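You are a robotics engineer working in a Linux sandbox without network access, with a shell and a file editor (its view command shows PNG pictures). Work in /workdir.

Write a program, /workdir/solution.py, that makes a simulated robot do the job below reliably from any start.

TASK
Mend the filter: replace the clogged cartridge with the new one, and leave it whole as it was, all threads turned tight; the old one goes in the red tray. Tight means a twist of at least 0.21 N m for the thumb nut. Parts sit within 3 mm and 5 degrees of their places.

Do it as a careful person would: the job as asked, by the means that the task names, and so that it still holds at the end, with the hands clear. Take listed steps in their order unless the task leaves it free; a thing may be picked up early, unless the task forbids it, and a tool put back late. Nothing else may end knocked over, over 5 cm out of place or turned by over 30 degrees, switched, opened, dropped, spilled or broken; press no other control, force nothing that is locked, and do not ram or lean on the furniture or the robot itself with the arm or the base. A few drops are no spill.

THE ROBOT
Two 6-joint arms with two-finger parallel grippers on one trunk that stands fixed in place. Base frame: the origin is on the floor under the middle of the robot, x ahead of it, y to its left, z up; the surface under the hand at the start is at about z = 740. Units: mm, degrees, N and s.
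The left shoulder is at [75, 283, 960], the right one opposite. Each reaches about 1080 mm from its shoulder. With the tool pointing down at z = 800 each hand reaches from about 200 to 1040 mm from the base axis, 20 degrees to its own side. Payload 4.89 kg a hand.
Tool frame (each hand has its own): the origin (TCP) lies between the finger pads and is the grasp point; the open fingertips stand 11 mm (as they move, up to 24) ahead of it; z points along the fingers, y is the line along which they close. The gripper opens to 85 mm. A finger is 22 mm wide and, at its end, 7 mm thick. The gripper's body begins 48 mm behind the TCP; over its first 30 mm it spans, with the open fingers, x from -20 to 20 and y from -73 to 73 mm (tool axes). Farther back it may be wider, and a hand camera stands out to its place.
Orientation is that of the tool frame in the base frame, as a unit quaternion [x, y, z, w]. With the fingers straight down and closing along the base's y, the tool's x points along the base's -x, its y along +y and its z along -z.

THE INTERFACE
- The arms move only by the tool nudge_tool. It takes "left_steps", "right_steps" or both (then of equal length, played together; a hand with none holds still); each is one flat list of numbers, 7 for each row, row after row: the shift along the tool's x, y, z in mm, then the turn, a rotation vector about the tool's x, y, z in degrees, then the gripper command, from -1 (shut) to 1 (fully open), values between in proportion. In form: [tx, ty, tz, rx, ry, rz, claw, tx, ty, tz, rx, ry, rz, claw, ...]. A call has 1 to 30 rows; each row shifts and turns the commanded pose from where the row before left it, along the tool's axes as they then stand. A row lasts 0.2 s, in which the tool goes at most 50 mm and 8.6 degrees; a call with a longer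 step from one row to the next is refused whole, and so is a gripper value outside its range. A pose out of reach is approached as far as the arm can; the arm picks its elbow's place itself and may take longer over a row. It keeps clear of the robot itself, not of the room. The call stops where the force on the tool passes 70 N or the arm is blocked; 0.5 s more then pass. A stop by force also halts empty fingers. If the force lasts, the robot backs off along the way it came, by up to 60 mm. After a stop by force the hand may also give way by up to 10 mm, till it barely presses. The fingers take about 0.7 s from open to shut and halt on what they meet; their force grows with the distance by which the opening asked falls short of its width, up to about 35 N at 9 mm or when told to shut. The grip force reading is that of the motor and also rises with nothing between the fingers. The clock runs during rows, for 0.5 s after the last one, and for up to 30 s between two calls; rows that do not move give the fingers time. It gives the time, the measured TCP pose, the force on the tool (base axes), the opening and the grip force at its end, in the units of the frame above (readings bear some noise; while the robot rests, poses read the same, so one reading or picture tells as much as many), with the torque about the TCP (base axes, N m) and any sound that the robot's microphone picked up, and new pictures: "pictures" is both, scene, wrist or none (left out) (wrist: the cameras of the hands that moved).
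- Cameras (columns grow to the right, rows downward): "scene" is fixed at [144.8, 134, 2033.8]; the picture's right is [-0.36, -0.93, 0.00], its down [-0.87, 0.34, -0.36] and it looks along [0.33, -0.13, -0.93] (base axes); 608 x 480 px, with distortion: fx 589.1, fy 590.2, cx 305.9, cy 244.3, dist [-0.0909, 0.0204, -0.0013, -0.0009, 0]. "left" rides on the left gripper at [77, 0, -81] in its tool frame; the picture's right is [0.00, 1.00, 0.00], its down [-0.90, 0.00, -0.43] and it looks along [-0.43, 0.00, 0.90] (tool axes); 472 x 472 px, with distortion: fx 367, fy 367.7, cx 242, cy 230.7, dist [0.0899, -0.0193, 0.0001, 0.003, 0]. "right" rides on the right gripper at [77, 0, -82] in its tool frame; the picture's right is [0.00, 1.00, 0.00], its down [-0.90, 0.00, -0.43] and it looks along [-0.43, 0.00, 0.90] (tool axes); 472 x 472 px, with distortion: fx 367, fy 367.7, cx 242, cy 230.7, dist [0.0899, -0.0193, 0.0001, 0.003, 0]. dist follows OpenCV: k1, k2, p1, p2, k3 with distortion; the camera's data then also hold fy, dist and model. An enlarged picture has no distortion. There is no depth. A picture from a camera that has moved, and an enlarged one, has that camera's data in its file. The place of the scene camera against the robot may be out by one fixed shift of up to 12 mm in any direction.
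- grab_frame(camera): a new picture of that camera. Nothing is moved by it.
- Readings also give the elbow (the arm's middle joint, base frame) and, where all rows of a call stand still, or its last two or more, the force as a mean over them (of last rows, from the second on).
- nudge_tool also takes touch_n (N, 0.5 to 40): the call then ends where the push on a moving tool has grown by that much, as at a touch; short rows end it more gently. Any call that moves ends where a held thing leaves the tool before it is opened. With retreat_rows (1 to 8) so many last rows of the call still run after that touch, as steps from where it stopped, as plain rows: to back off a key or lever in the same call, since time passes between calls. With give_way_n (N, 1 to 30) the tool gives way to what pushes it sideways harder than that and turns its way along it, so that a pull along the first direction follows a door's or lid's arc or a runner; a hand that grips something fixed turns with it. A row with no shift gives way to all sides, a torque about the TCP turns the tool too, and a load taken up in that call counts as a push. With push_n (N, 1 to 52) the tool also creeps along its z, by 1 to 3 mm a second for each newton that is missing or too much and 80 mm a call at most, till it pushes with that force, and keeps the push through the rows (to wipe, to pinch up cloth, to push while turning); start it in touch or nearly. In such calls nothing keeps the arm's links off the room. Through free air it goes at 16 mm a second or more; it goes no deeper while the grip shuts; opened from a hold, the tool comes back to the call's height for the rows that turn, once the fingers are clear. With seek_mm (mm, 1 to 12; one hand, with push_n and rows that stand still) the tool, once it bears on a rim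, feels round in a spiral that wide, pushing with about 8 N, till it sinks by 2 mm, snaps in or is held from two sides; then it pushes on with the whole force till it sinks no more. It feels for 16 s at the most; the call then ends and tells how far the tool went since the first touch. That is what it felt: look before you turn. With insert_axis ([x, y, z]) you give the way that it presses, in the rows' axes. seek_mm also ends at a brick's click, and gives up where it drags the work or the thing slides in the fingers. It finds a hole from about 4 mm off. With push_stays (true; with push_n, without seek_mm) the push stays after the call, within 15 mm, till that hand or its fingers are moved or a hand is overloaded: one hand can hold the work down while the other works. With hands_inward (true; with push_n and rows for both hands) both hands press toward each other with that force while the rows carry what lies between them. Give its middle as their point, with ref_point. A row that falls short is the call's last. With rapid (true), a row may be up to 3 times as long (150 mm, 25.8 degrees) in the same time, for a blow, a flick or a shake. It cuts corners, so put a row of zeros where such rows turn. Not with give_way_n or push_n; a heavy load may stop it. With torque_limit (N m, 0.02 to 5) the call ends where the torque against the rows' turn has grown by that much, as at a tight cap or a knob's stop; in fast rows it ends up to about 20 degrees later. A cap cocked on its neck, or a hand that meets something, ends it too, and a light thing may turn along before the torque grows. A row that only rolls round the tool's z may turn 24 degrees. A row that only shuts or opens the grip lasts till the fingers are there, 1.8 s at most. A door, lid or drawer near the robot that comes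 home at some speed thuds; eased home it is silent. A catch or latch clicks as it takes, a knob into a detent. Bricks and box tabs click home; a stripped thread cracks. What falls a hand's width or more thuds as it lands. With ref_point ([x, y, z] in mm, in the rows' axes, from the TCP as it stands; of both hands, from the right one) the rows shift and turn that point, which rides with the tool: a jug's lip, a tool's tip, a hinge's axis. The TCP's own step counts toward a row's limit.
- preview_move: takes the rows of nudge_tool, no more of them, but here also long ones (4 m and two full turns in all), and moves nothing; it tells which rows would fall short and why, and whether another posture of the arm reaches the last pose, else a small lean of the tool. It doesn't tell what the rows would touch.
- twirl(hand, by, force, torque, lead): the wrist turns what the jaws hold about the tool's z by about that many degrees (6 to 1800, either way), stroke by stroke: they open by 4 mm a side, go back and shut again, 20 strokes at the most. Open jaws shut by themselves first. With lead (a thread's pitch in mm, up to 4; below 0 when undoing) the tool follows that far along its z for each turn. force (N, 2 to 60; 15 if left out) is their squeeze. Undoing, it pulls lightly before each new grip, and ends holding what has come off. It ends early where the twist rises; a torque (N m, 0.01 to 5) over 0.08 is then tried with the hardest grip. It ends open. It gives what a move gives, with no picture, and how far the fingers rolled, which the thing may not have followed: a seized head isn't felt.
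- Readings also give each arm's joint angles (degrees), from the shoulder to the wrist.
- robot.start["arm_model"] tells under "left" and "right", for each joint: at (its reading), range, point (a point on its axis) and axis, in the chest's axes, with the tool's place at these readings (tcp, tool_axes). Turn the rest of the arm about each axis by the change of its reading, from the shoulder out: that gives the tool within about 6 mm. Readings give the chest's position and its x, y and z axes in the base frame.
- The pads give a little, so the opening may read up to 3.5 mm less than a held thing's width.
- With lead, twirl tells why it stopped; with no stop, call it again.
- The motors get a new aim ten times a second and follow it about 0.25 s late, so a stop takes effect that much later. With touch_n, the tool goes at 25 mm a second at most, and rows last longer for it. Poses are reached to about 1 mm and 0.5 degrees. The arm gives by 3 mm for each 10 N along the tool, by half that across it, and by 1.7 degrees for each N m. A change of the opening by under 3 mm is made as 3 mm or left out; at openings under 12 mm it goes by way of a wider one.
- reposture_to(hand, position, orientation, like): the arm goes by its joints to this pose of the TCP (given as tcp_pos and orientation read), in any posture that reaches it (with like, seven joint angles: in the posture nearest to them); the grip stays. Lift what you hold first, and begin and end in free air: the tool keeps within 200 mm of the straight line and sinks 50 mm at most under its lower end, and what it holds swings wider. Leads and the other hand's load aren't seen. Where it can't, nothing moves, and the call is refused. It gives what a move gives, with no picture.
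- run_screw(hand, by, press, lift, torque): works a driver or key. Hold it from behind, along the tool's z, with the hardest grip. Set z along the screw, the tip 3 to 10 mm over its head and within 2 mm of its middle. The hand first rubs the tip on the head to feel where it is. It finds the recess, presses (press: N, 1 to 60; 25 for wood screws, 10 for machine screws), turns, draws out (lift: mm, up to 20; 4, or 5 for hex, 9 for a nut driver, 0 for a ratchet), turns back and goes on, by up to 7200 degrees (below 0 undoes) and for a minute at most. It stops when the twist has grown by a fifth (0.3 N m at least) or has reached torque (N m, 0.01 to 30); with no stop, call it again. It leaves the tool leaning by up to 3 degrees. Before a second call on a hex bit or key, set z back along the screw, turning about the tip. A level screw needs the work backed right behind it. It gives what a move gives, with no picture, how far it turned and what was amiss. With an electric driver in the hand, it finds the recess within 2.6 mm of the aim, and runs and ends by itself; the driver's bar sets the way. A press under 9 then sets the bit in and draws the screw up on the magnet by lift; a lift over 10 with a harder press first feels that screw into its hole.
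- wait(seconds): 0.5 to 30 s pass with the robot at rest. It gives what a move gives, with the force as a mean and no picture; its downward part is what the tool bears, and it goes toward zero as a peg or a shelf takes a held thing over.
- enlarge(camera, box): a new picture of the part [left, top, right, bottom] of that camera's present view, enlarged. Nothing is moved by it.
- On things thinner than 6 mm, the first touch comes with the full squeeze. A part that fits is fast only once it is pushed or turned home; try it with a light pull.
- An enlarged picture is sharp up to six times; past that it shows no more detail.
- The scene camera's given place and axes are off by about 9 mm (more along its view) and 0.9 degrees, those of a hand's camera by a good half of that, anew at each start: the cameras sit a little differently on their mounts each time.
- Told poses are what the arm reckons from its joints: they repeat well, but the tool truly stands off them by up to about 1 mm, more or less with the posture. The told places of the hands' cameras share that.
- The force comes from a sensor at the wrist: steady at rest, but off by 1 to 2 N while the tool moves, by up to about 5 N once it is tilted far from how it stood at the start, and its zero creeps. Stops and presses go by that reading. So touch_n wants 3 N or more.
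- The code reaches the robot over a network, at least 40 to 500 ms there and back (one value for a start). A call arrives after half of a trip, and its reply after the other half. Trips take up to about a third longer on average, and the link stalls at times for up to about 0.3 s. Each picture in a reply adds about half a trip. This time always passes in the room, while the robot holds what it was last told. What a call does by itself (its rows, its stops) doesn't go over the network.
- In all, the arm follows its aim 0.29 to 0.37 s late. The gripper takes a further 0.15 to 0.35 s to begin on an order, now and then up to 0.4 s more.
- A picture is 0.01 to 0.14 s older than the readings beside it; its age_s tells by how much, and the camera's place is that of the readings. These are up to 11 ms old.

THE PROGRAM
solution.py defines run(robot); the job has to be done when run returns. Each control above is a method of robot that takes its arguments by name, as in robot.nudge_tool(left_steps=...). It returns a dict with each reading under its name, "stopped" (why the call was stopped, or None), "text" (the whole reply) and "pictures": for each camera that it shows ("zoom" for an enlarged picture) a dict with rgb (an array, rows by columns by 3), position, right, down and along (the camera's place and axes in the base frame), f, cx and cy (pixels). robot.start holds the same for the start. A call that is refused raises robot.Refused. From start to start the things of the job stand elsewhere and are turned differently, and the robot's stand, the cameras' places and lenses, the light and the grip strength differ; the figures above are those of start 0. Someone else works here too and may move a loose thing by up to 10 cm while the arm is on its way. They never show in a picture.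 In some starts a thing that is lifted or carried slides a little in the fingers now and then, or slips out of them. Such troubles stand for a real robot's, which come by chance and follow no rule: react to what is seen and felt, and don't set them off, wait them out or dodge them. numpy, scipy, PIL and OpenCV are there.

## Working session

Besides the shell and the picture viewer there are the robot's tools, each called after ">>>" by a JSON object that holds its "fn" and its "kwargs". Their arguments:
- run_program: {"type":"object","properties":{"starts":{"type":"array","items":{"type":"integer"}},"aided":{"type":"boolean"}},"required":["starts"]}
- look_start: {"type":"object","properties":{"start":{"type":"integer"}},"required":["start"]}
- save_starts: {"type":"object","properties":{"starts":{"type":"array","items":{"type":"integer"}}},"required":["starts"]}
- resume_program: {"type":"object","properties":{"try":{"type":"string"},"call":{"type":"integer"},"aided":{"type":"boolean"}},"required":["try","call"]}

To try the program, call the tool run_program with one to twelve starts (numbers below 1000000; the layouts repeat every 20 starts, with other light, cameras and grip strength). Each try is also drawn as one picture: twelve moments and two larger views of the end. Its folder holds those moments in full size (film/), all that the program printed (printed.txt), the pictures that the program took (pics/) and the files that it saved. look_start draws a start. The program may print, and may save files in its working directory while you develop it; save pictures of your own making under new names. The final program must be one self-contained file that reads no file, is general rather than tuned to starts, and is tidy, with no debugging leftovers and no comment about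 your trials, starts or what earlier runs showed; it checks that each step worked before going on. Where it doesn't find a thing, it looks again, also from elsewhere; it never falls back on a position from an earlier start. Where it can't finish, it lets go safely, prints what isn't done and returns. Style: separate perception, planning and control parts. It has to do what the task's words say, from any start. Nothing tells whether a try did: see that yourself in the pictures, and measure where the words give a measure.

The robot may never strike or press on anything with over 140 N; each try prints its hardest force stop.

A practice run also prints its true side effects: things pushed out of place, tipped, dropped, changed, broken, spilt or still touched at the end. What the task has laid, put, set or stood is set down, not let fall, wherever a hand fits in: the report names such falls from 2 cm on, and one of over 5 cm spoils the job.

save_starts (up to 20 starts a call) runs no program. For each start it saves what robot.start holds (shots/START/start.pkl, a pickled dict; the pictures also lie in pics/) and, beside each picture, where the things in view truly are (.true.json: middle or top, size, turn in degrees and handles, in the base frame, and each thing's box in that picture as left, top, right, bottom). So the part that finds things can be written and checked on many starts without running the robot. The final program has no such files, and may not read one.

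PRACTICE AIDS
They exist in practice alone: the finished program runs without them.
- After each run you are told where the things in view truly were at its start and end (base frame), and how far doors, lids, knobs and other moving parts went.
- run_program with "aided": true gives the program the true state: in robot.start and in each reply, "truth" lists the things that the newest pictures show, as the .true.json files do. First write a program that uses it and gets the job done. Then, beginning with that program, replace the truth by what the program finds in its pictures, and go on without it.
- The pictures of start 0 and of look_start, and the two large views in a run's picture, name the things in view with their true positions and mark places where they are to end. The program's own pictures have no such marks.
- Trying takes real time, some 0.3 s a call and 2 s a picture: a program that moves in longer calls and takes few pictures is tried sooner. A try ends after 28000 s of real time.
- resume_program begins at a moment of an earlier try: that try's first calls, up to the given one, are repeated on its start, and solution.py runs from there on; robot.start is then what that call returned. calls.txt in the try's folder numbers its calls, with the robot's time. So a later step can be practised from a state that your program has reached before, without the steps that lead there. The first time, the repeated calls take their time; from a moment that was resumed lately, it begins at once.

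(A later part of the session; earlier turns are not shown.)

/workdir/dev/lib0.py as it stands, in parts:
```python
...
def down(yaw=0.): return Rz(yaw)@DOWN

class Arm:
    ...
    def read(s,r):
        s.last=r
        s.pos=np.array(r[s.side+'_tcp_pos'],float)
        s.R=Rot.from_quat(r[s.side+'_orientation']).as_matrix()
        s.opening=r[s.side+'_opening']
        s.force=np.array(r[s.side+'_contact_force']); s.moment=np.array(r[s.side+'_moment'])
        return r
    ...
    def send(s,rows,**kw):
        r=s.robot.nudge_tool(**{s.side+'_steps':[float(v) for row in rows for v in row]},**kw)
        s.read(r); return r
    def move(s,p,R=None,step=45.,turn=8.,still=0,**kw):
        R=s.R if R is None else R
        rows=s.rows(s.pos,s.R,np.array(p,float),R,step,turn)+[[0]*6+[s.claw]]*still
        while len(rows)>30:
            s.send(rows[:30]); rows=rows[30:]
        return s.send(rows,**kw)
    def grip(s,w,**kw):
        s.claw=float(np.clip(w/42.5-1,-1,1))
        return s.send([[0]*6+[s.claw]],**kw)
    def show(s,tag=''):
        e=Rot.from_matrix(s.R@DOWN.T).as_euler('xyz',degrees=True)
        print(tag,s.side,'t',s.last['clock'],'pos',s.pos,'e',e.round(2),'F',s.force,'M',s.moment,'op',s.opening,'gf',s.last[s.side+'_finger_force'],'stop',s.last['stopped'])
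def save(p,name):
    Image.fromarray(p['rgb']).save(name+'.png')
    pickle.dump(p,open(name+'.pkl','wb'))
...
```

View /workdir/v.png

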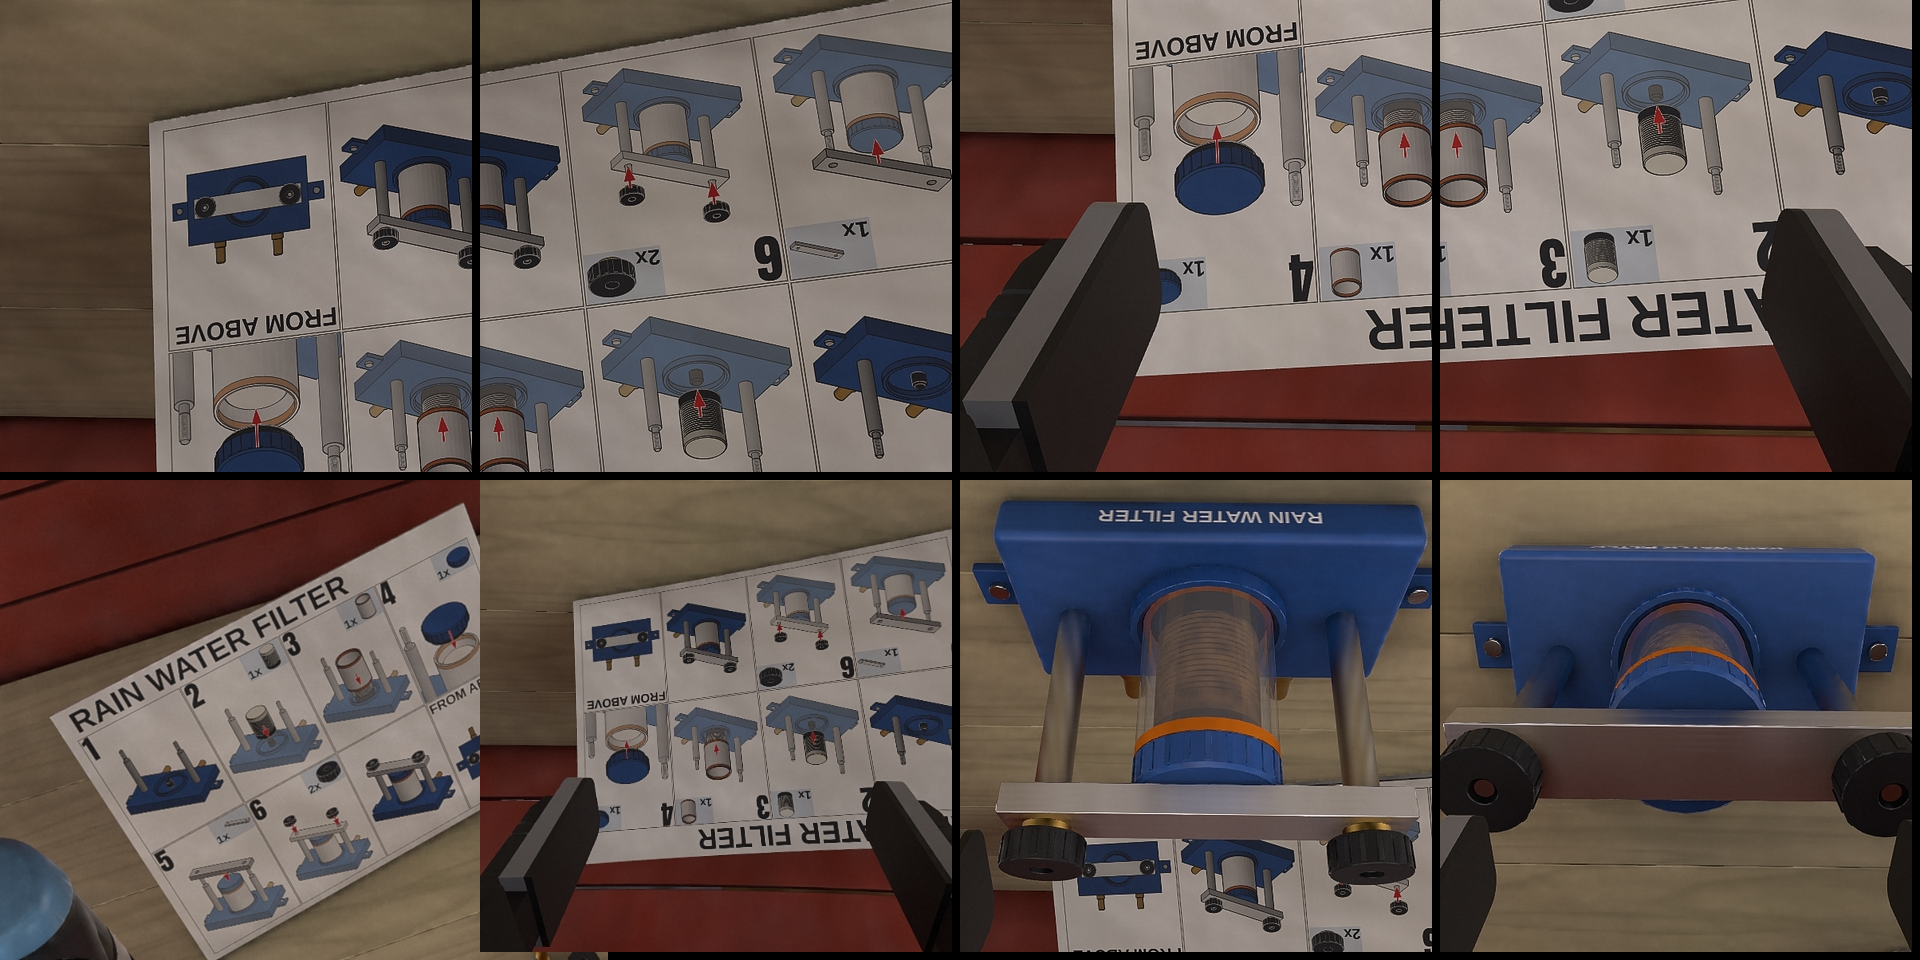

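```bash
cd /workdir; cat > dev/e2.py <<'E'
def brief(r):
    print('   TXT', ' | '.join(l for l in r['text'].split('\n') if not l.startswith(('left_','right_','chest'))))
def tr(robot,names=('thumb nut',),cam='scene'):
    r=robot.grab_frame(camera=cam)
    for t in r['truth']:
        if t['name'] in names and 'centre' in t: print('   TRUE',t['name'],t['centre'],t['yaw'],t['tilt'])
    return r
def run(robot):
    L=Arm(robot,'left'); A=Arm(robot,'right')
    c=np.array([583,50,800.])
    A.move([583,-10,930],down(0)); A.grip(45); A.move([583,-10,930],down(0),still=2); A.show()
    A.move([583,-10,886.5],down(0),touch_n=5,pictures='wrist'); A.show(); save(A.last['pictures']['right'],'b0')
    A.grip(0,pictures='wrist');A.show(); save(A.last['pictures']['right'],'b1'); print(A.last['truth'])
    for i in range(6):
        r=A.read(robot.twirl(hand='right',by=-360,lead=-1.5,force=30)); A.show('tw'); brief(r); print([k for k in r if not k.startswith(('left_','right_'))])
        save(tr(robot,cam='right')['pictures']['right'],f'b2_{i}')
E
cat dev/lib0.py dev/e2.py > solution.py
```

```text
(no output)
```

>>> {"fn": "run_program", "kwargs": {"starts": [0], "aided": true}}

```text
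start 0: the program ran to its end; ended at 228 s after 17 calls; force stops 0; side effects: none; picture: runs/003_start0/film.png
truly, at the start (base frame, mm): new cartridge middle [568.0, 231.0, 770.0], turned 109.0 degrees; clear sleeve middle [583.0, 50.0, 798.0], turned -90.0 degrees; filter lid middle [583.0, 50.0, 837.0], turned -90.0 degrees; clamp bar middle [583.0, 50.0, 854.0], turned -90.0 degrees; thumb nut middle [583.0, 110.0, 869.0], turned -90.0 degrees; thumb nut middle [583.0, -10.0, 869.0], turned -90.0 degrees; clogged cartridge middle [583.0, 50.0, 792.0], turned -90.0 degrees; red tray top [638.0, -250.0, 744.0], turned 180.0 degrees; red tray middle [638.0, -250.0, 757.0], turned -90.0 degrees
truly, at the end (base frame, mm): new cartridge middle [568.0, 231.0, 770.0], turned 109.0 degrees; clear sleeve middle [583.0, 50.0, 798.0], turned -90.0 degrees; filter lid middle [583.0, 50.0, 837.0], turned -90.0 degrees; clamp bar middle [583.0, 50.0, 854.0], turned -90.0 degrees; thumb nut middle [583.0, 110.0, 869.0], turned -90.0 degrees; thumb nut middle [583.0, -10.0, 876.0], turned -91.0 degrees; clogged cartridge middle [583.0, 50.0, 792.0], turned -90.0 degrees; red tray top [638.0, -250.0, 744.0], turned 180.0 degrees; red tray middle [638.0, -250.0, 757.0], turned -90.0 degrees; leaflet middle [909.0, 140.0, 873.0], turned -78.0 degrees
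0], 'size': [420.0, 193.0, 265.0], 'yaw': -78.0, 'tilt': 0, 'foot_top_z': [740.0, 1005.0]}]
tw right t 38.4 pos [582.7 -10.6 888.2] e [-2.3000e-01  1.2000e-01 -1.7966e+02] F [ 0.2 -0.1  0. ] M [0.03 0.03 0.01] op 44.7 gf 0.1 stop None
   TXT clock: 38.4 | fingers rolled: -360.0 | strokes: 3
['stopped', 'text', 'clock', 'chest position', 'chest axes', 'fingers rolled', 'strokes', 'truth', 'pictures']
   TRUE thumb nut [583.0, 110.0, 869.0] -90.0 0
   TRUE thumb nut [583.0, -10.0, 870.0] -90.0 0
tw right t 75.8 pos [583.  -10.4 890.6] e [ 1.1000e-01 -3.4000e-01 -1.7977e+02] F [ 0.5 -0.3 -0.7] M [0.06 0.08 0.01] op 44.7 gf 0.0 stop None
   TXT clock: 75.8 | fingers rolled: -360.0 | strokes: 3
['stopped', 'text', 'clock', 'chest position', 'chest axes', 'fingers rolled', 'strokes', 'truth', 'pictures']
   TRUE thumb nut [583.0, 110.0, 869.0] -90.0 0
   TRUE thumb nut [583.0, -10.0, 871.0] -90.0 0
tw right t 114.0 pos [583.2 -10.6 892.3] e [   0.      0.   -179.89] F [-0.4  0.2  0. ] M [-0.03 -0.04  0.  ] op 44.7 gf 0.0 stop None
   TXT clock: 114.0 | fingers rolled: -360.0 | strokes: 3
['stopped', 'text', 'clock', 'chest position', 'chest axes', 'fingers rolled', 'strokes', 'truth', 'pictures']
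   TRUE thumb nut [583.0, 110.0, 869.0] -90.0 0
   TRUE thumb nut [583.0, -10.0, 873.0] -90.0 0
tw right t 151.6 pos [583.3 -10.7 894.7] e [-3.4000e-01 -1.2000e-01  1.7977e+02] F [ 0.1  0.  -0.5] M [0.   0.01 0.  ] op 44.7 gf 0.0 stop None
   TXT clock: 151.6 | fingers rolled: -360.0 | strokes: 3
['stopped', 'text', 'clock', 'chest position', 'chest axes', 'fingers rolled', 'strokes', 'truth', 'pictures']
   TRUE thumb nut [583.0, 110.0, 869.0] -90.0 0
   TRUE thumb nut [583.0, -10.0, 874.0] -91.0 0
tw right t 189.0 pos [583.3 -10.3 897. ] e [  0.57  -0.46 179.65] F [1.  0.  0.3] M [0.   0.14 0.02] op 44.7 gf 0.0 stop None
   TXT clock: 189.0 | fingers rolled: -360.0 | strokes: 3
['stopped', 'text', 'clock', 'chest position', 'chest axes', 'fingers rolled', 'strokes', 'truth', 'pictures']
   TRUE thumb nut [583.0, 110.0, 869.0] -90.0 0
   TRUE thumb nut [583.0, -10.0, 875.0] -91.0 0
tw right t 226.8 pos [583.4 -10.4 898.6] e [  0.46  -0.69 179.54] F [ 0.3 -0.1 -0.1] M [0.02 0.06 0.01] op 44.7 gf 0.1 stop None
   TXT clock: 226.8 | fingers rolled: -360.0 | strokes: 3
['stopped', 'text', 'clock', 'chest position', 'chest axes', 'fingers rolled', 'strokes', 'truth', 'pictures']
   TRUE thumb nut [583.0, 110.0, 869.0] -90.0 0
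   TRUE thumb nut [583.0, -10.0, 876.0] -91.0 0
```

```bash
cd /workdir; cat > dev/mont.py <<'E'
import sys
from PIL import Image
# usage: mont.py cols dir names...
cols=int(sys.argv[1]); d=sys.argv[2]; ns=sys.argv[3:]
ims=[Image.open(f'{d}/{n}'+('' if n.endswith('.png') else '.png')) for n in ns]
w=max(i.width for i in ims); h=max(i.height for i in ims)
W=Image.new('RGB',(w*cols,h*((len(ims)+cols-1)//cols)))
for i,m in enumerate(ims): W.paste(m,((i%cols)*w,(i//cols)*h))
W.save('/workdir/v.png')
E
cut -c1-250 runs/003_start0/printed.txt | head -8; python3 dev/mont.py 3 runs/003_start0 b0 b1 b2_5
```

```text
 right t 5.8 pos [583.  -10.1 929.7] e [ 0.11 -0.11 -0.11] F [ 0.4 -0.1  0.3] M [0.02 0.04 0.01] op 45.3 gf 0.1 stop None
 right t 8.6 pos [582.8  -9.4 886.9] e [-0.23  0.12  0.23] F [ 0.8 -0.1  0.5] M [0.03 0.11 0.03] op 45.3 gf 0.1 stop None
 right t 11.2 pos [582.7 -10.7 887.3] e [-0.34  0.12  0.23] F [ 0.  -2.5  0.6] M [ 0.19 -0.01  0.01] op 30.0 gf 34.7 stop None
[{'name': 'new cartridge', 'centre': [568.0, 231.0, 770.0], 'size': [44.0, 44.0, 60.0], 'yaw': 109.0, 'tilt': 0, 'foot_top_z': [740.0, 800.0]}, {'name': 'clear sleeve', 'centre': [583.0, 50.0, 798.0], 'size': [58.0, 58.0, 72.0], 'yaw': -90.0, 'tilt':
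tw right t 38.4 pos [582.7 -10.6 888.2] e [-2.3000e-01  1.2000e-01 -1.7966e+02] F [ 0.2 -0.1  0. ] M [0.03 0.03 0.01] op 44.7 gf 0.1 stop None
   TXT clock: 38.4 | fingers rolled: -360.0 | strokes: 3
['stopped', 'text', 'clock', 'chest position', 'chest axes', 'fingers rolled', 'strokes', 'truth', 'pictures']
   TRUE thumb nut [583.0, 110.0, 869.0] -90.0 0
```

View /workdir/v.png

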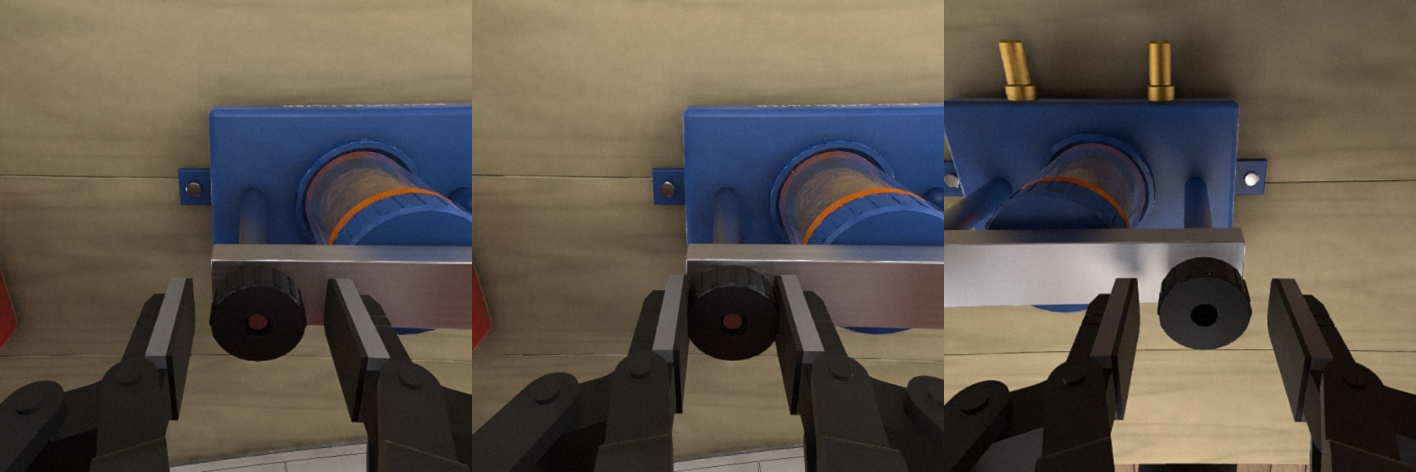

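```bash
cd /workdir; cat runs/003_start0/calls.txt | tail -3; cat >> dev/lib0.py <<'E'
def brief(r):
    print('   TXT', ' | '.join(l for l in r['text'].split('\n') if not l.startswith(('left_','right_','chest'))))
def tr(robot,names=('thumb nut',),cam='scene',name=None):
    r=robot.grab_frame(camera=cam)
    for t in r['truth']:
        if t['name'] in names and 'centre' in t: print('   TRUE',t['name'],t['centre'],t['yaw'],t['tilt'])
    if name: save(r['pictures'][cam],name)
    return r
E
cat > dev/e3.py <<'E'
def run(robot):
    L=Arm(robot,'left'); A=Arm(robot,'right')
    A.move([583,-10,893.5],down(180)); A.show()
    for i in range(8):
        r=A.read(robot.twirl(hand='right',by=-360,lead=-1.25,force=30)); A.show('tw'); brief(r)
        tr(robot,cam='right',name=f'b2_{i}')
        if A.opening<33: break
E
cat dev/lib0.py dev/e3.py > solution.py
```

```text
15 189.4 s grab_frame
16 226.8 s twirl
17 227.2 s grab_frame
```

>>> {"fn": "resume_program", "kwargs": {"try": "003_start0", "call": 16, "aided": true}}

```text
start 0: the program ran to its end; ended at 248 s after 3 calls; force stops 0; side effects: rf nut1 is still touched; picture: runs/004_start0/film.png
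truly, at the start (base frame, mm): new cartridge middle [568.0, 231.0, 770.0], turned 109.0 degrees; clear sleeve middle [583.0, 50.0, 798.0], turned -90.0 degrees; filter lid middle [583.0, 50.0, 837.0], turned -90.0 degrees; clamp bar middle [583.0, 50.0, 854.0], turned -90.0 degrees; thumb nut middle [583.0, 110.0, 869.0], turned -90.0 degrees; thumb nut middle [583.0, -10.0, 869.0], turned -90.0 degrees; clogged cartridge middle [583.0, 50.0, 792.0], turned -90.0 degrees; red tray top [638.0, -250.0, 744.0], turned 180.0 degrees; red tray middle [638.0, -250.0, 757.0], turned -90.0 degrees
truly, at the end (base frame, mm): new cartridge middle [568.0, 231.0, 770.0], turned 109.0 degrees; clear sleeve middle [583.0, 50.0, 798.0], turned -90.0 degrees; filter lid middle [583.0, 50.0, 837.0], turned -90.0 degrees; clamp bar middle [583.0, 50.0, 854.0], turned -90.0 degrees; thumb nut middle [583.0, 110.0, 869.0], turned -90.0 degrees; thumb nut middle [583.0, -10.0, 881.0], turned 89.0 degrees; clogged cartridge middle [583.0, 50.0, 792.0], turned -90.0 degrees; red tray top [638.0, -250.0, 744.0], turned 180.0 degrees; red tray middle [638.0, -250.0, 757.0], turned -90.0 degrees; leaflet middle [909.0, 140.0, 873.0], turned -78.0 degrees
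 right t 228.0 pos [583.3 -10.4 893.5] e [ 1.1e-01 -1.1e-01  1.8e+02] F [ 0.5 -0.3  0.3] M [0.06 0.09 0.03] op 44.7 gf 0.1 stop None
tw right t 247.1 pos [583.1 -10.7 899.2] e [ -0.23   0.   180.  ] F [-0.1  0.1 -0.4] M [ 0.02 -0.01  0.02] op 30.0 gf 35.4 stop it has come off its thread and is still held
   TXT clock: 247.1 | fingers rolled: -180.0 | strokes: 2 | stopped: it has come off its thread and is still held
   TRUE thumb nut [583.0, 110.0, 869.0] -90.0 0
   TRUE thumb nut [583.0, -10.0, 881.0] 89.0 0
```

```bash
cd /workdir; ls runs; ls -la --time-style=full-iso runs/003_start0 runs/004_start0 | head -60; cat runs/004_start0/calls.txt | tail -5
```

```text
002_start0
003_start0
004_start0
runs/003_start0:
total 8504
drwxr-xr-x 4 agent agent    4096 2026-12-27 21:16:47.883159403 +0000 .
drwxr-xr-x 5 agent agent    4096 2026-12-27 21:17:35.627161417 +0000 ..
-rw-r--r-- 1 agent agent  668980 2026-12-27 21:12:50.816184440 +0000 b0.pkl
-rw-r--r-- 1 agent agent  271662 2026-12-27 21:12:50.811149404 +0000 b0.png
-rw-r--r-- 1 agent agent  668980 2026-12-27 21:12:54.454689713 +0000 b1.pkl
-rw-r--r-- 1 agent agent  272716 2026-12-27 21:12:54.451149557 +0000 b1.png
-rw-r--r-- 1 agent agent  668980 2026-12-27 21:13:32.194120616 +0000 b2_0.pkl
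-rw-r--r-- 1 agent agent  276087 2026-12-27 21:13:32.191151149 +0000 b2_0.png
-rw-r--r-- 1 agent agent  668980 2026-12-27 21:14:15.795580732 +0000 b2_1.pkl
-rw-r--r-- 1 agent agent  277584 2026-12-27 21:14:15.791152988 +0000 b2_1.png
-rw-r--r-- 1 agent agent  668980 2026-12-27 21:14:49.305483190 +0000 b2_2.pkl
-rw-r--r-- 1 agent agent  275565 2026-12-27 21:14:49.303154401 +0000 b2_2.png
-rw-r--r-- 1 agent agent  668980 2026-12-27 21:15:25.675284524 +0000 b2_3.pkl
-rw-r--r-- 1 agent agent  277339 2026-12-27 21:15:25.671155935 +0000 b2_3.png
-rw-r--r-- 1 agent agent  668980 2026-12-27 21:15:59.591807853 +0000 b2_4.pkl
-rw-r--r-- 1 agent agent  275821 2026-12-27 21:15:59.587157366 +0000 b2_4.png
-rw-r--r-- 1 agent agent  668980 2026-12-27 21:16:33.989297136 +0000 b2_5.pkl
-rw-r--r-- 1 agent agent  275997 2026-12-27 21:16:33.987158817 +0000 b2_5.png
-rw-r--r-- 1 agent agent     322 1970-01-01 00:00:00.000000000 +0000 calls.txt
drwxr-xr-x 2 agent agent    4096 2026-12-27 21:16:47.871159402 +0000 film
-rw-r--r-- 1 agent agent 1079978 1970-01-01 00:00:00.000000000 +0000 film.png
drwxr-xr-x 2 agent agent    4096 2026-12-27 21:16:33.836164447 +0000 pics
-rw-r--r-- 1 agent agent    4139 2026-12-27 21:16:33.843158811 +0000 printed.txt
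-rw-r--r-- 1 agent agent    3608 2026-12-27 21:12:42.897346576 +0000 solution.py

runs/004_start0:
total 2056
drwxr-xr-x 4 agent agent    4096 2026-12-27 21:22:02.423172670 +0000 .
drwxr-xr-x 5 agent agent    4096 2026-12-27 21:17:35.627161417 +0000 ..
-rw-r--r-- 1 agent agent  668980 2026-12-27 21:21:41.221631006 +0000 b2_0.pkl
-rw-r--r-- 1 agent agent  273269 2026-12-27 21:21:41.219171775 +0000 b2_0.png
-rw-r--r-- 1 agent agent     361 1970-01-01 00:00:00.000000000 +0000 calls.txt
drwxr-xr-x 2 agent agent    4096 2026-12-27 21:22:02.415172669 +0000 film
-rw-r--r-- 1 agent agent 1130183 1970-01-01 00:00:00.000000000 +0000 film.png
drwxr-xr-x 2 agent agent    4096 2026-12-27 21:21:41.018583790 +0000 pics
-rw-r--r-- 1 agent agent     515 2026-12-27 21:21:41.055171768 +0000 printed.txt
-rw-r--r-- 1 agent agent    3314 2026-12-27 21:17:35.631553386 +0000 solution.py
15 189.4 s grab_frame
16 226.8 s twirl
17 228.0 s nudge_tool
18 247.1 s twirl
19 247.6 s grab_frame
```

View /workdir/runs/004_start0/b2_0.png

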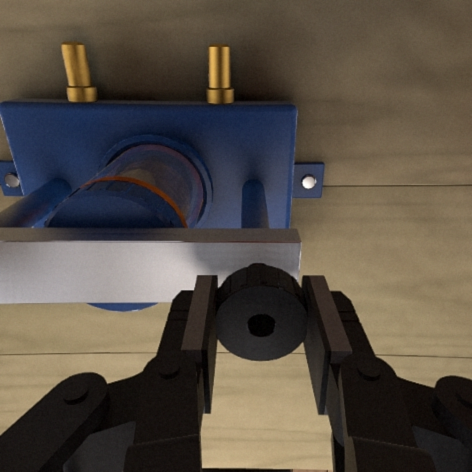

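```bash
cd /workdir; cat > dev/ortho.py <<'E'
import pickle,json,numpy as np,cv2
def project(p,P):
    P=np.asarray(P,float)-p['position']
    z=P@p['along']; x=P@p['right']/z; y=P@p['down']/z
    if 'dist' in p:
        k1,k2,p1,p2,k3=p['dist']; r2=x*x+y*y; g=1+k1*r2+k2*r2*r2+k3*r2**3
        x,y=x*g+2*p1*x*y+p2*(r2+2*x*x), y*g+p1*(r2+2*y*y)+2*p2*x*y
        x=np.where(r2>1.2,1e3,x)
    return np.stack([p['f']*x+p['cx'],p.get('fy',p['f'])*y+p['cy']],-1)
if __name__=='__main__':
    tiles=[]
    for i in range(20):
        d=pickle.load(open(f'shots/{i}/start.pkl','rb'))
        T=json.load(open(f'shots/{i}/pics/000_scene.true.json'))['things']
        c=[t for t in T if t['name']=='clamp bar'][0]['centre']
        xs=c[0]+np.arange(450,-400,-2.5); ys=c[1]+np.arange(550,-620,-2.5)
        X,Y=np.meshgrid(xs,ys,indexing='ij')
        uv=project(d['pictures']['scene'],np.stack([X,Y,X*0+740],-1)).astype(np.float32)
        im=cv2.remap(d['pictures']['scene']['rgb'],uv[...,0],uv[...,1],cv2.INTER_LINEAR)
        for k in range(-4,6): 
            cv2.line(im,(0,int((450-k*100)/2.5)),(8,int((450-k*100)/2.5)),(255,255,0))
        for a in range(-3,4):
            for b in range(-5,6): cv2.circle(im,(int((550-b*100)/2.5),int((450-a*100)/2.5)),1,(0,255,255),-1)
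        cv2.putText(im,f'{i} {c[0]:.0f},{c[1]:.0f}',(10,20),0,0.6,(0,255,0),2)
        tiles.append(im)
    W=np.vstack([np.hstack(tiles[k*4:k*4+4]) for k in range(5)])
    cv2.imwrite('v.png',W[...,::-1])
E
python3 dev/ortho.py
```

```text
(no output)
```

View /workdir/v.png

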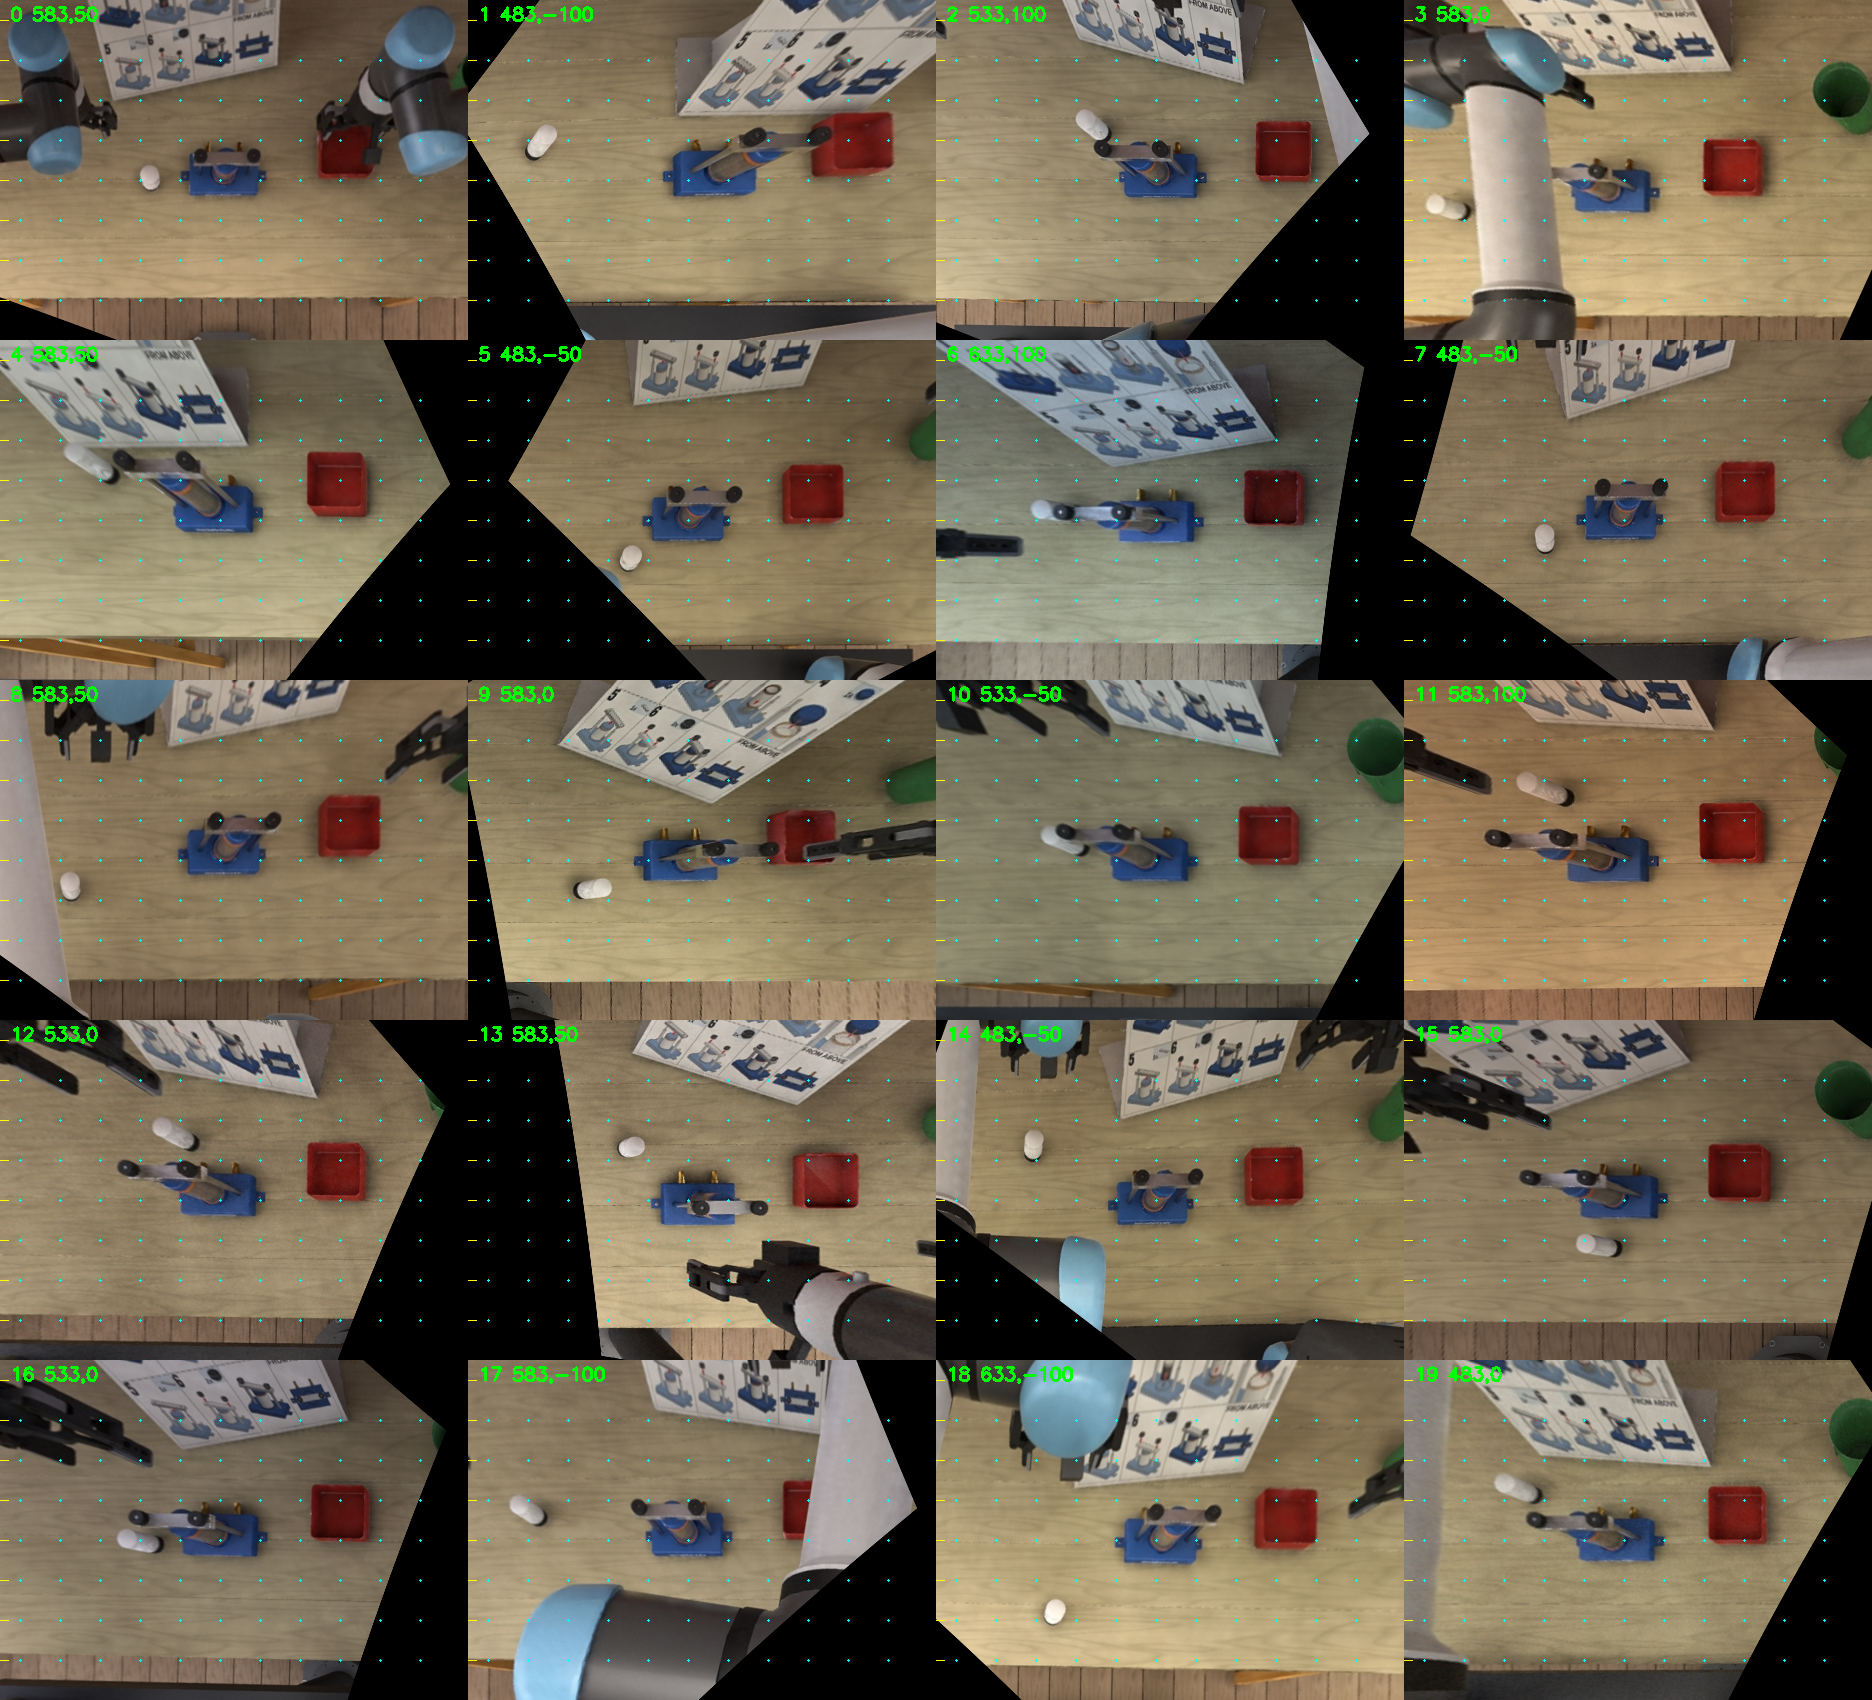

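```bash
cd /workdir; cat > dev/e4.py <<'E'
def j7(A): return A.last[A.side+'_joint angles'][6]
def unscrew(robot,A,c,tag):
    A.move([c[0],c[1],925],down(0)); A.grip(44)
    z=885.5
    # right arm: joint 7 grows clockwise from above
    turn=160-j7(A)
    n=math.ceil(abs(turn)/24)
    A.send([[0,0,0,0,0,turn/n,A.claw]]*n); A.show('wound'); print(j7(A))
    yaw=lambda: math.degrees(math.atan2(A.R[1,1],A.R[0,1]))-90
    A.move([c[0],c[1],z],down(yaw()),touch_n=6); A.show('down')
    for k in range(10):
        A.grip(0); A.show('shut')
        turn=-165-j7(A); n=math.ceil(abs(turn)/24); dz=1.25*turn/360
        A.send([[0,0,dz/n,0,0,turn/n,-1]]*n); A.show('turned'); z-=dz
        if k>=5:
            p0=A.pos.copy()
            A.send([[0,0,-1.5,0,0,0,-1],[0,0,0,0,0,0,-1],[0,0,0,0,0,0,-1]]); A.show('pull')
            if A.force[2]>-1.5: break
            A.move(p0)
        A.grip(40); A.show('open')
        turn=165-j7(A); n=math.ceil(abs(turn)/24)
        d=A.R.T@(np.array([c[0],c[1],z])-A.pos)
        A.send([list(d)+[0,0,turn/n,A.claw]]+[[0,0,0,0,0,turn/n,A.claw]]*(n-1)); A.show('back')
    tr(robot,cam='right',name=tag)
    A.move(A.pos+[0,0,25]); A.show('up')
    turn=10-j7(A); n=math.ceil(abs(turn)/24)
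    A.send([[0,0,0,0,0,turn/n,A.claw]]*n)
def run(robot):
    L=Arm(robot,'left'); A=Arm(robot,'right')
    L.move([450,380,1060])
    X,Y=583,50
    A.move([X-100,Y-150,900],down(0)); A.show()
    for i in range(3): A.send([[0]*6+[1]]); A.show('zero')
    for d in [0.3,0.3,0.3,-0.3,-0.3,-0.3,1,1,-1,-1]: A.send([[d,0,0,0,0,0,1]]); A.show(f'x{d}')
    for w in [85,58,44,30]:
        A.move([X-100,Y-150,775],down(0)); A.grip(w)
        A.move([X-100,Y-150,745],touch_n=4,step=2); A.show(f'touch{w}'); brief(A.last)
        A.send([[0]*6+[A.claw]]*3); A.show('hold')
    A.move([X-100,Y-150,930],down(0))
    unscrew(robot,A,[X,Y-60],'n1')
    A.move([X-100,Y-130,930],down(0)); A.move([X-100,Y-130,785],down(0))
    A.move([X-100,Y-130,755],touch_n=4,step=2); A.show('set'); A.grip(44); A.show('rel')
    A.move([X-100,Y-130,930],down(0))
    unscrew(robot,A,[X,Y+60],'n2')
    A.move([X-100,Y-190,930],down(0)); A.move([X-100,Y-190,785],down(0))
    A.move([X-100,Y-190,755],touch_n=4,step=2); A.show('set'); A.grip(44); A.show('rel')
    A.move([X-100,Y-190,930],down(0)); tr(robot,cam='right',name='parked')
E
cat dev/lib0.py dev/e4.py > solution.py
```

```text
(no output)
```

>>> {"fn": "run_program", "kwargs": {"starts": [0], "aided": true}}

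```text
start 0: the program ran to its end; ended at 270 s after 115 calls; force stops 0; side effects: none; picture: runs/005_start0/film.png
truly, at the start (base frame, mm): new cartridge middle [568.0, 231.0, 770.0], turned 109.0 degrees; clear sleeve middle [583.0, 50.0, 798.0], turned -90.0 degrees; filter lid middle [583.0, 50.0, 837.0], turned -90.0 degrees; clamp bar middle [583.0, 50.0, 854.0], turned -90.0 degrees; thumb nut middle [583.0, 110.0, 869.0], turned -90.0 degrees; thumb nut middle [583.0, -10.0, 869.0], turned -90.0 degrees; clogged cartridge middle [583.0, 50.0, 792.0], turned -90.0 degrees; red tray top [638.0, -250.0, 744.0], turned 180.0 degrees; red tray middle [638.0, -250.0, 757.0], turned -90.0 degrees
truly, at the end (base frame, mm): new cartridge middle [568.0, 231.0, 770.0], turned 109.0 degrees; clear sleeve middle [583.0, 50.0, 798.0], turned -90.0 degrees; filter lid middle [583.0, 50.0, 837.0], turned -90.0 degrees; clamp bar middle [583.0, 50.0, 854.0], turned -90.0 degrees; thumb nut middle [483.0, -139.0, 748.0], turned 166.0 degrees; thumb nut middle [483.0, -80.0, 748.0], turned -136.0 degrees; clogged cartridge middle [583.0, 50.0, 792.0], turned -90.0 degrees; red tray top [638.0, -250.0, 744.0], turned 180.0 degrees; red tray middle [638.0, -250.0, 757.0], turned -90.0 degrees
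0.02] op 40.5 gf 0.0 stop None
shut right t 219.1 pos [583.6 109.6 890.5] e [ 4.1000e-01  6.0000e-02 -1.2995e+02] F [ 6.9 -5.6  1. ] M [-0.12 -0.08  0.  ] op 29.7 gf 34.9 stop None
turned right t 223.2 pos [583.4 109.6 891.5] e [   0.17    0.32 -159.85] F [ 6.1 -8.3  2.2] M [-0.07 -0.07  0.03] op 29.7 gf 34.5 stop None
open right t 225.8 pos [583.4 109.5 891.5] e [ 6.0000e-02  3.4000e-01 -1.5996e+02] F [ 0.4  0.5 -0.1] M [-0.06  0.07  0.01] op 40.5 gf 0.0 stop None
back right t 229.8 pos [580.2 112.7 890.6] e [  -0.16    0.2  -129.43] F [0.1 0.2 0.4] M [-0.01  0.03  0.01] op 40.5 gf 0.1 stop None
shut right t 231.6 pos [583.6 109.9 891.5] e [   0.35    0.21 -129.84] F [ 9.4 -9.5  2.5] M [0.   0.03 0.01] op 29.7 gf 34.7 stop None
turned right t 235.6 pos [584.  109.5 892.7] e [ 6.0000e-02  3.4000e-01 -1.6042e+02] F [ 9.4 -8.5 -0.2] M [ 0.1  -0.01  0.  ] op 29.7 gf 34.6 stop None
pull right t 237.3 pos [584.  109.5 892.7] e [ 6.0000e-02  3.4000e-01 -1.6008e+02] F [ 9.6 -6.8 -3.7] M [-0.13 -0.12  0.02] op 29.7 gf 34.8 stop None
open right t 240.8 pos [584.  109.4 892.7] e [   0.17    0.32 -160.08] F [ 0.3 -0.1  0. ] M [0.04 0.06 0.02] op 40.5 gf 0.1 stop None
back right t 244.8 pos [579.8 113.8 893.6] e [-2.6000e-01 -1.0000e-02 -1.2984e+02] F [ 1.8 -0.1  0.5] M [0.01 0.05 0.04] op 40.5 gf 0.6 stop None
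shut right t 246.5 pos [583.7 109.8 894.3] e [ 4.6000e-01 -9.0000e-02 -1.2995e+02] F [ 8.8 -8.8  2.1] M [-0.15 -0.22  0.02] op 29.1 gf 35.0 stop None
turned right t 250.7 pos [583.3 110.2 895.6] e [   0.78    0.44 -159.96] F [10.  -8.1  1.1] M [-0.1  -0.07  0.02] op 29.1 gf 34.5 stop None
pull right t 252.4 pos [583.3 110.2 896. ] e [   0.78    0.44 -159.96] F [10.4 -8.3 -0.3] M [-0.13 -0.08  0.02] op 29.1 gf 34.5 stop None
   TRUE thumb nut [583.0, 110.0, 877.0] 6.0 1
   TRUE thumb nut [483.0, -80.0, 748.0] -136.0 0
up right t 254.6 pos [578.9 113.4 921.5] e [   0.      0.   -159.72] F [-0.2  0.3 -0.7] M [-0.02  0.    0.02] op 29.1 gf 35.1 stop None
set right t 265.4 pos [ 483.6 -139.1  767.1] e [-0.11  0.    0.11] F [-0.2 -0.2  0.3] M [ 0.04 -0.03  0.03] op 29.1 gf 34.9 stop stopped in row 12 (right hand): the force on the tool changed by as much as was asked; the commanded pose now lies on the row's line, as far along as the tool got
rel right t 267.1 pos [ 483.6 -139.1  767.1] e [-0.11  0.    0.11] F [ 0.1 -0.1  0.3] M [0.02 0.03 0.03] op 44.1 gf 0.1 stop None
   TRUE thumb nut [483.0, -139.0, 748.0] 166.0 0
   TRUE thumb nut [483.0, -80.0, 748.0] -136.0 0
```

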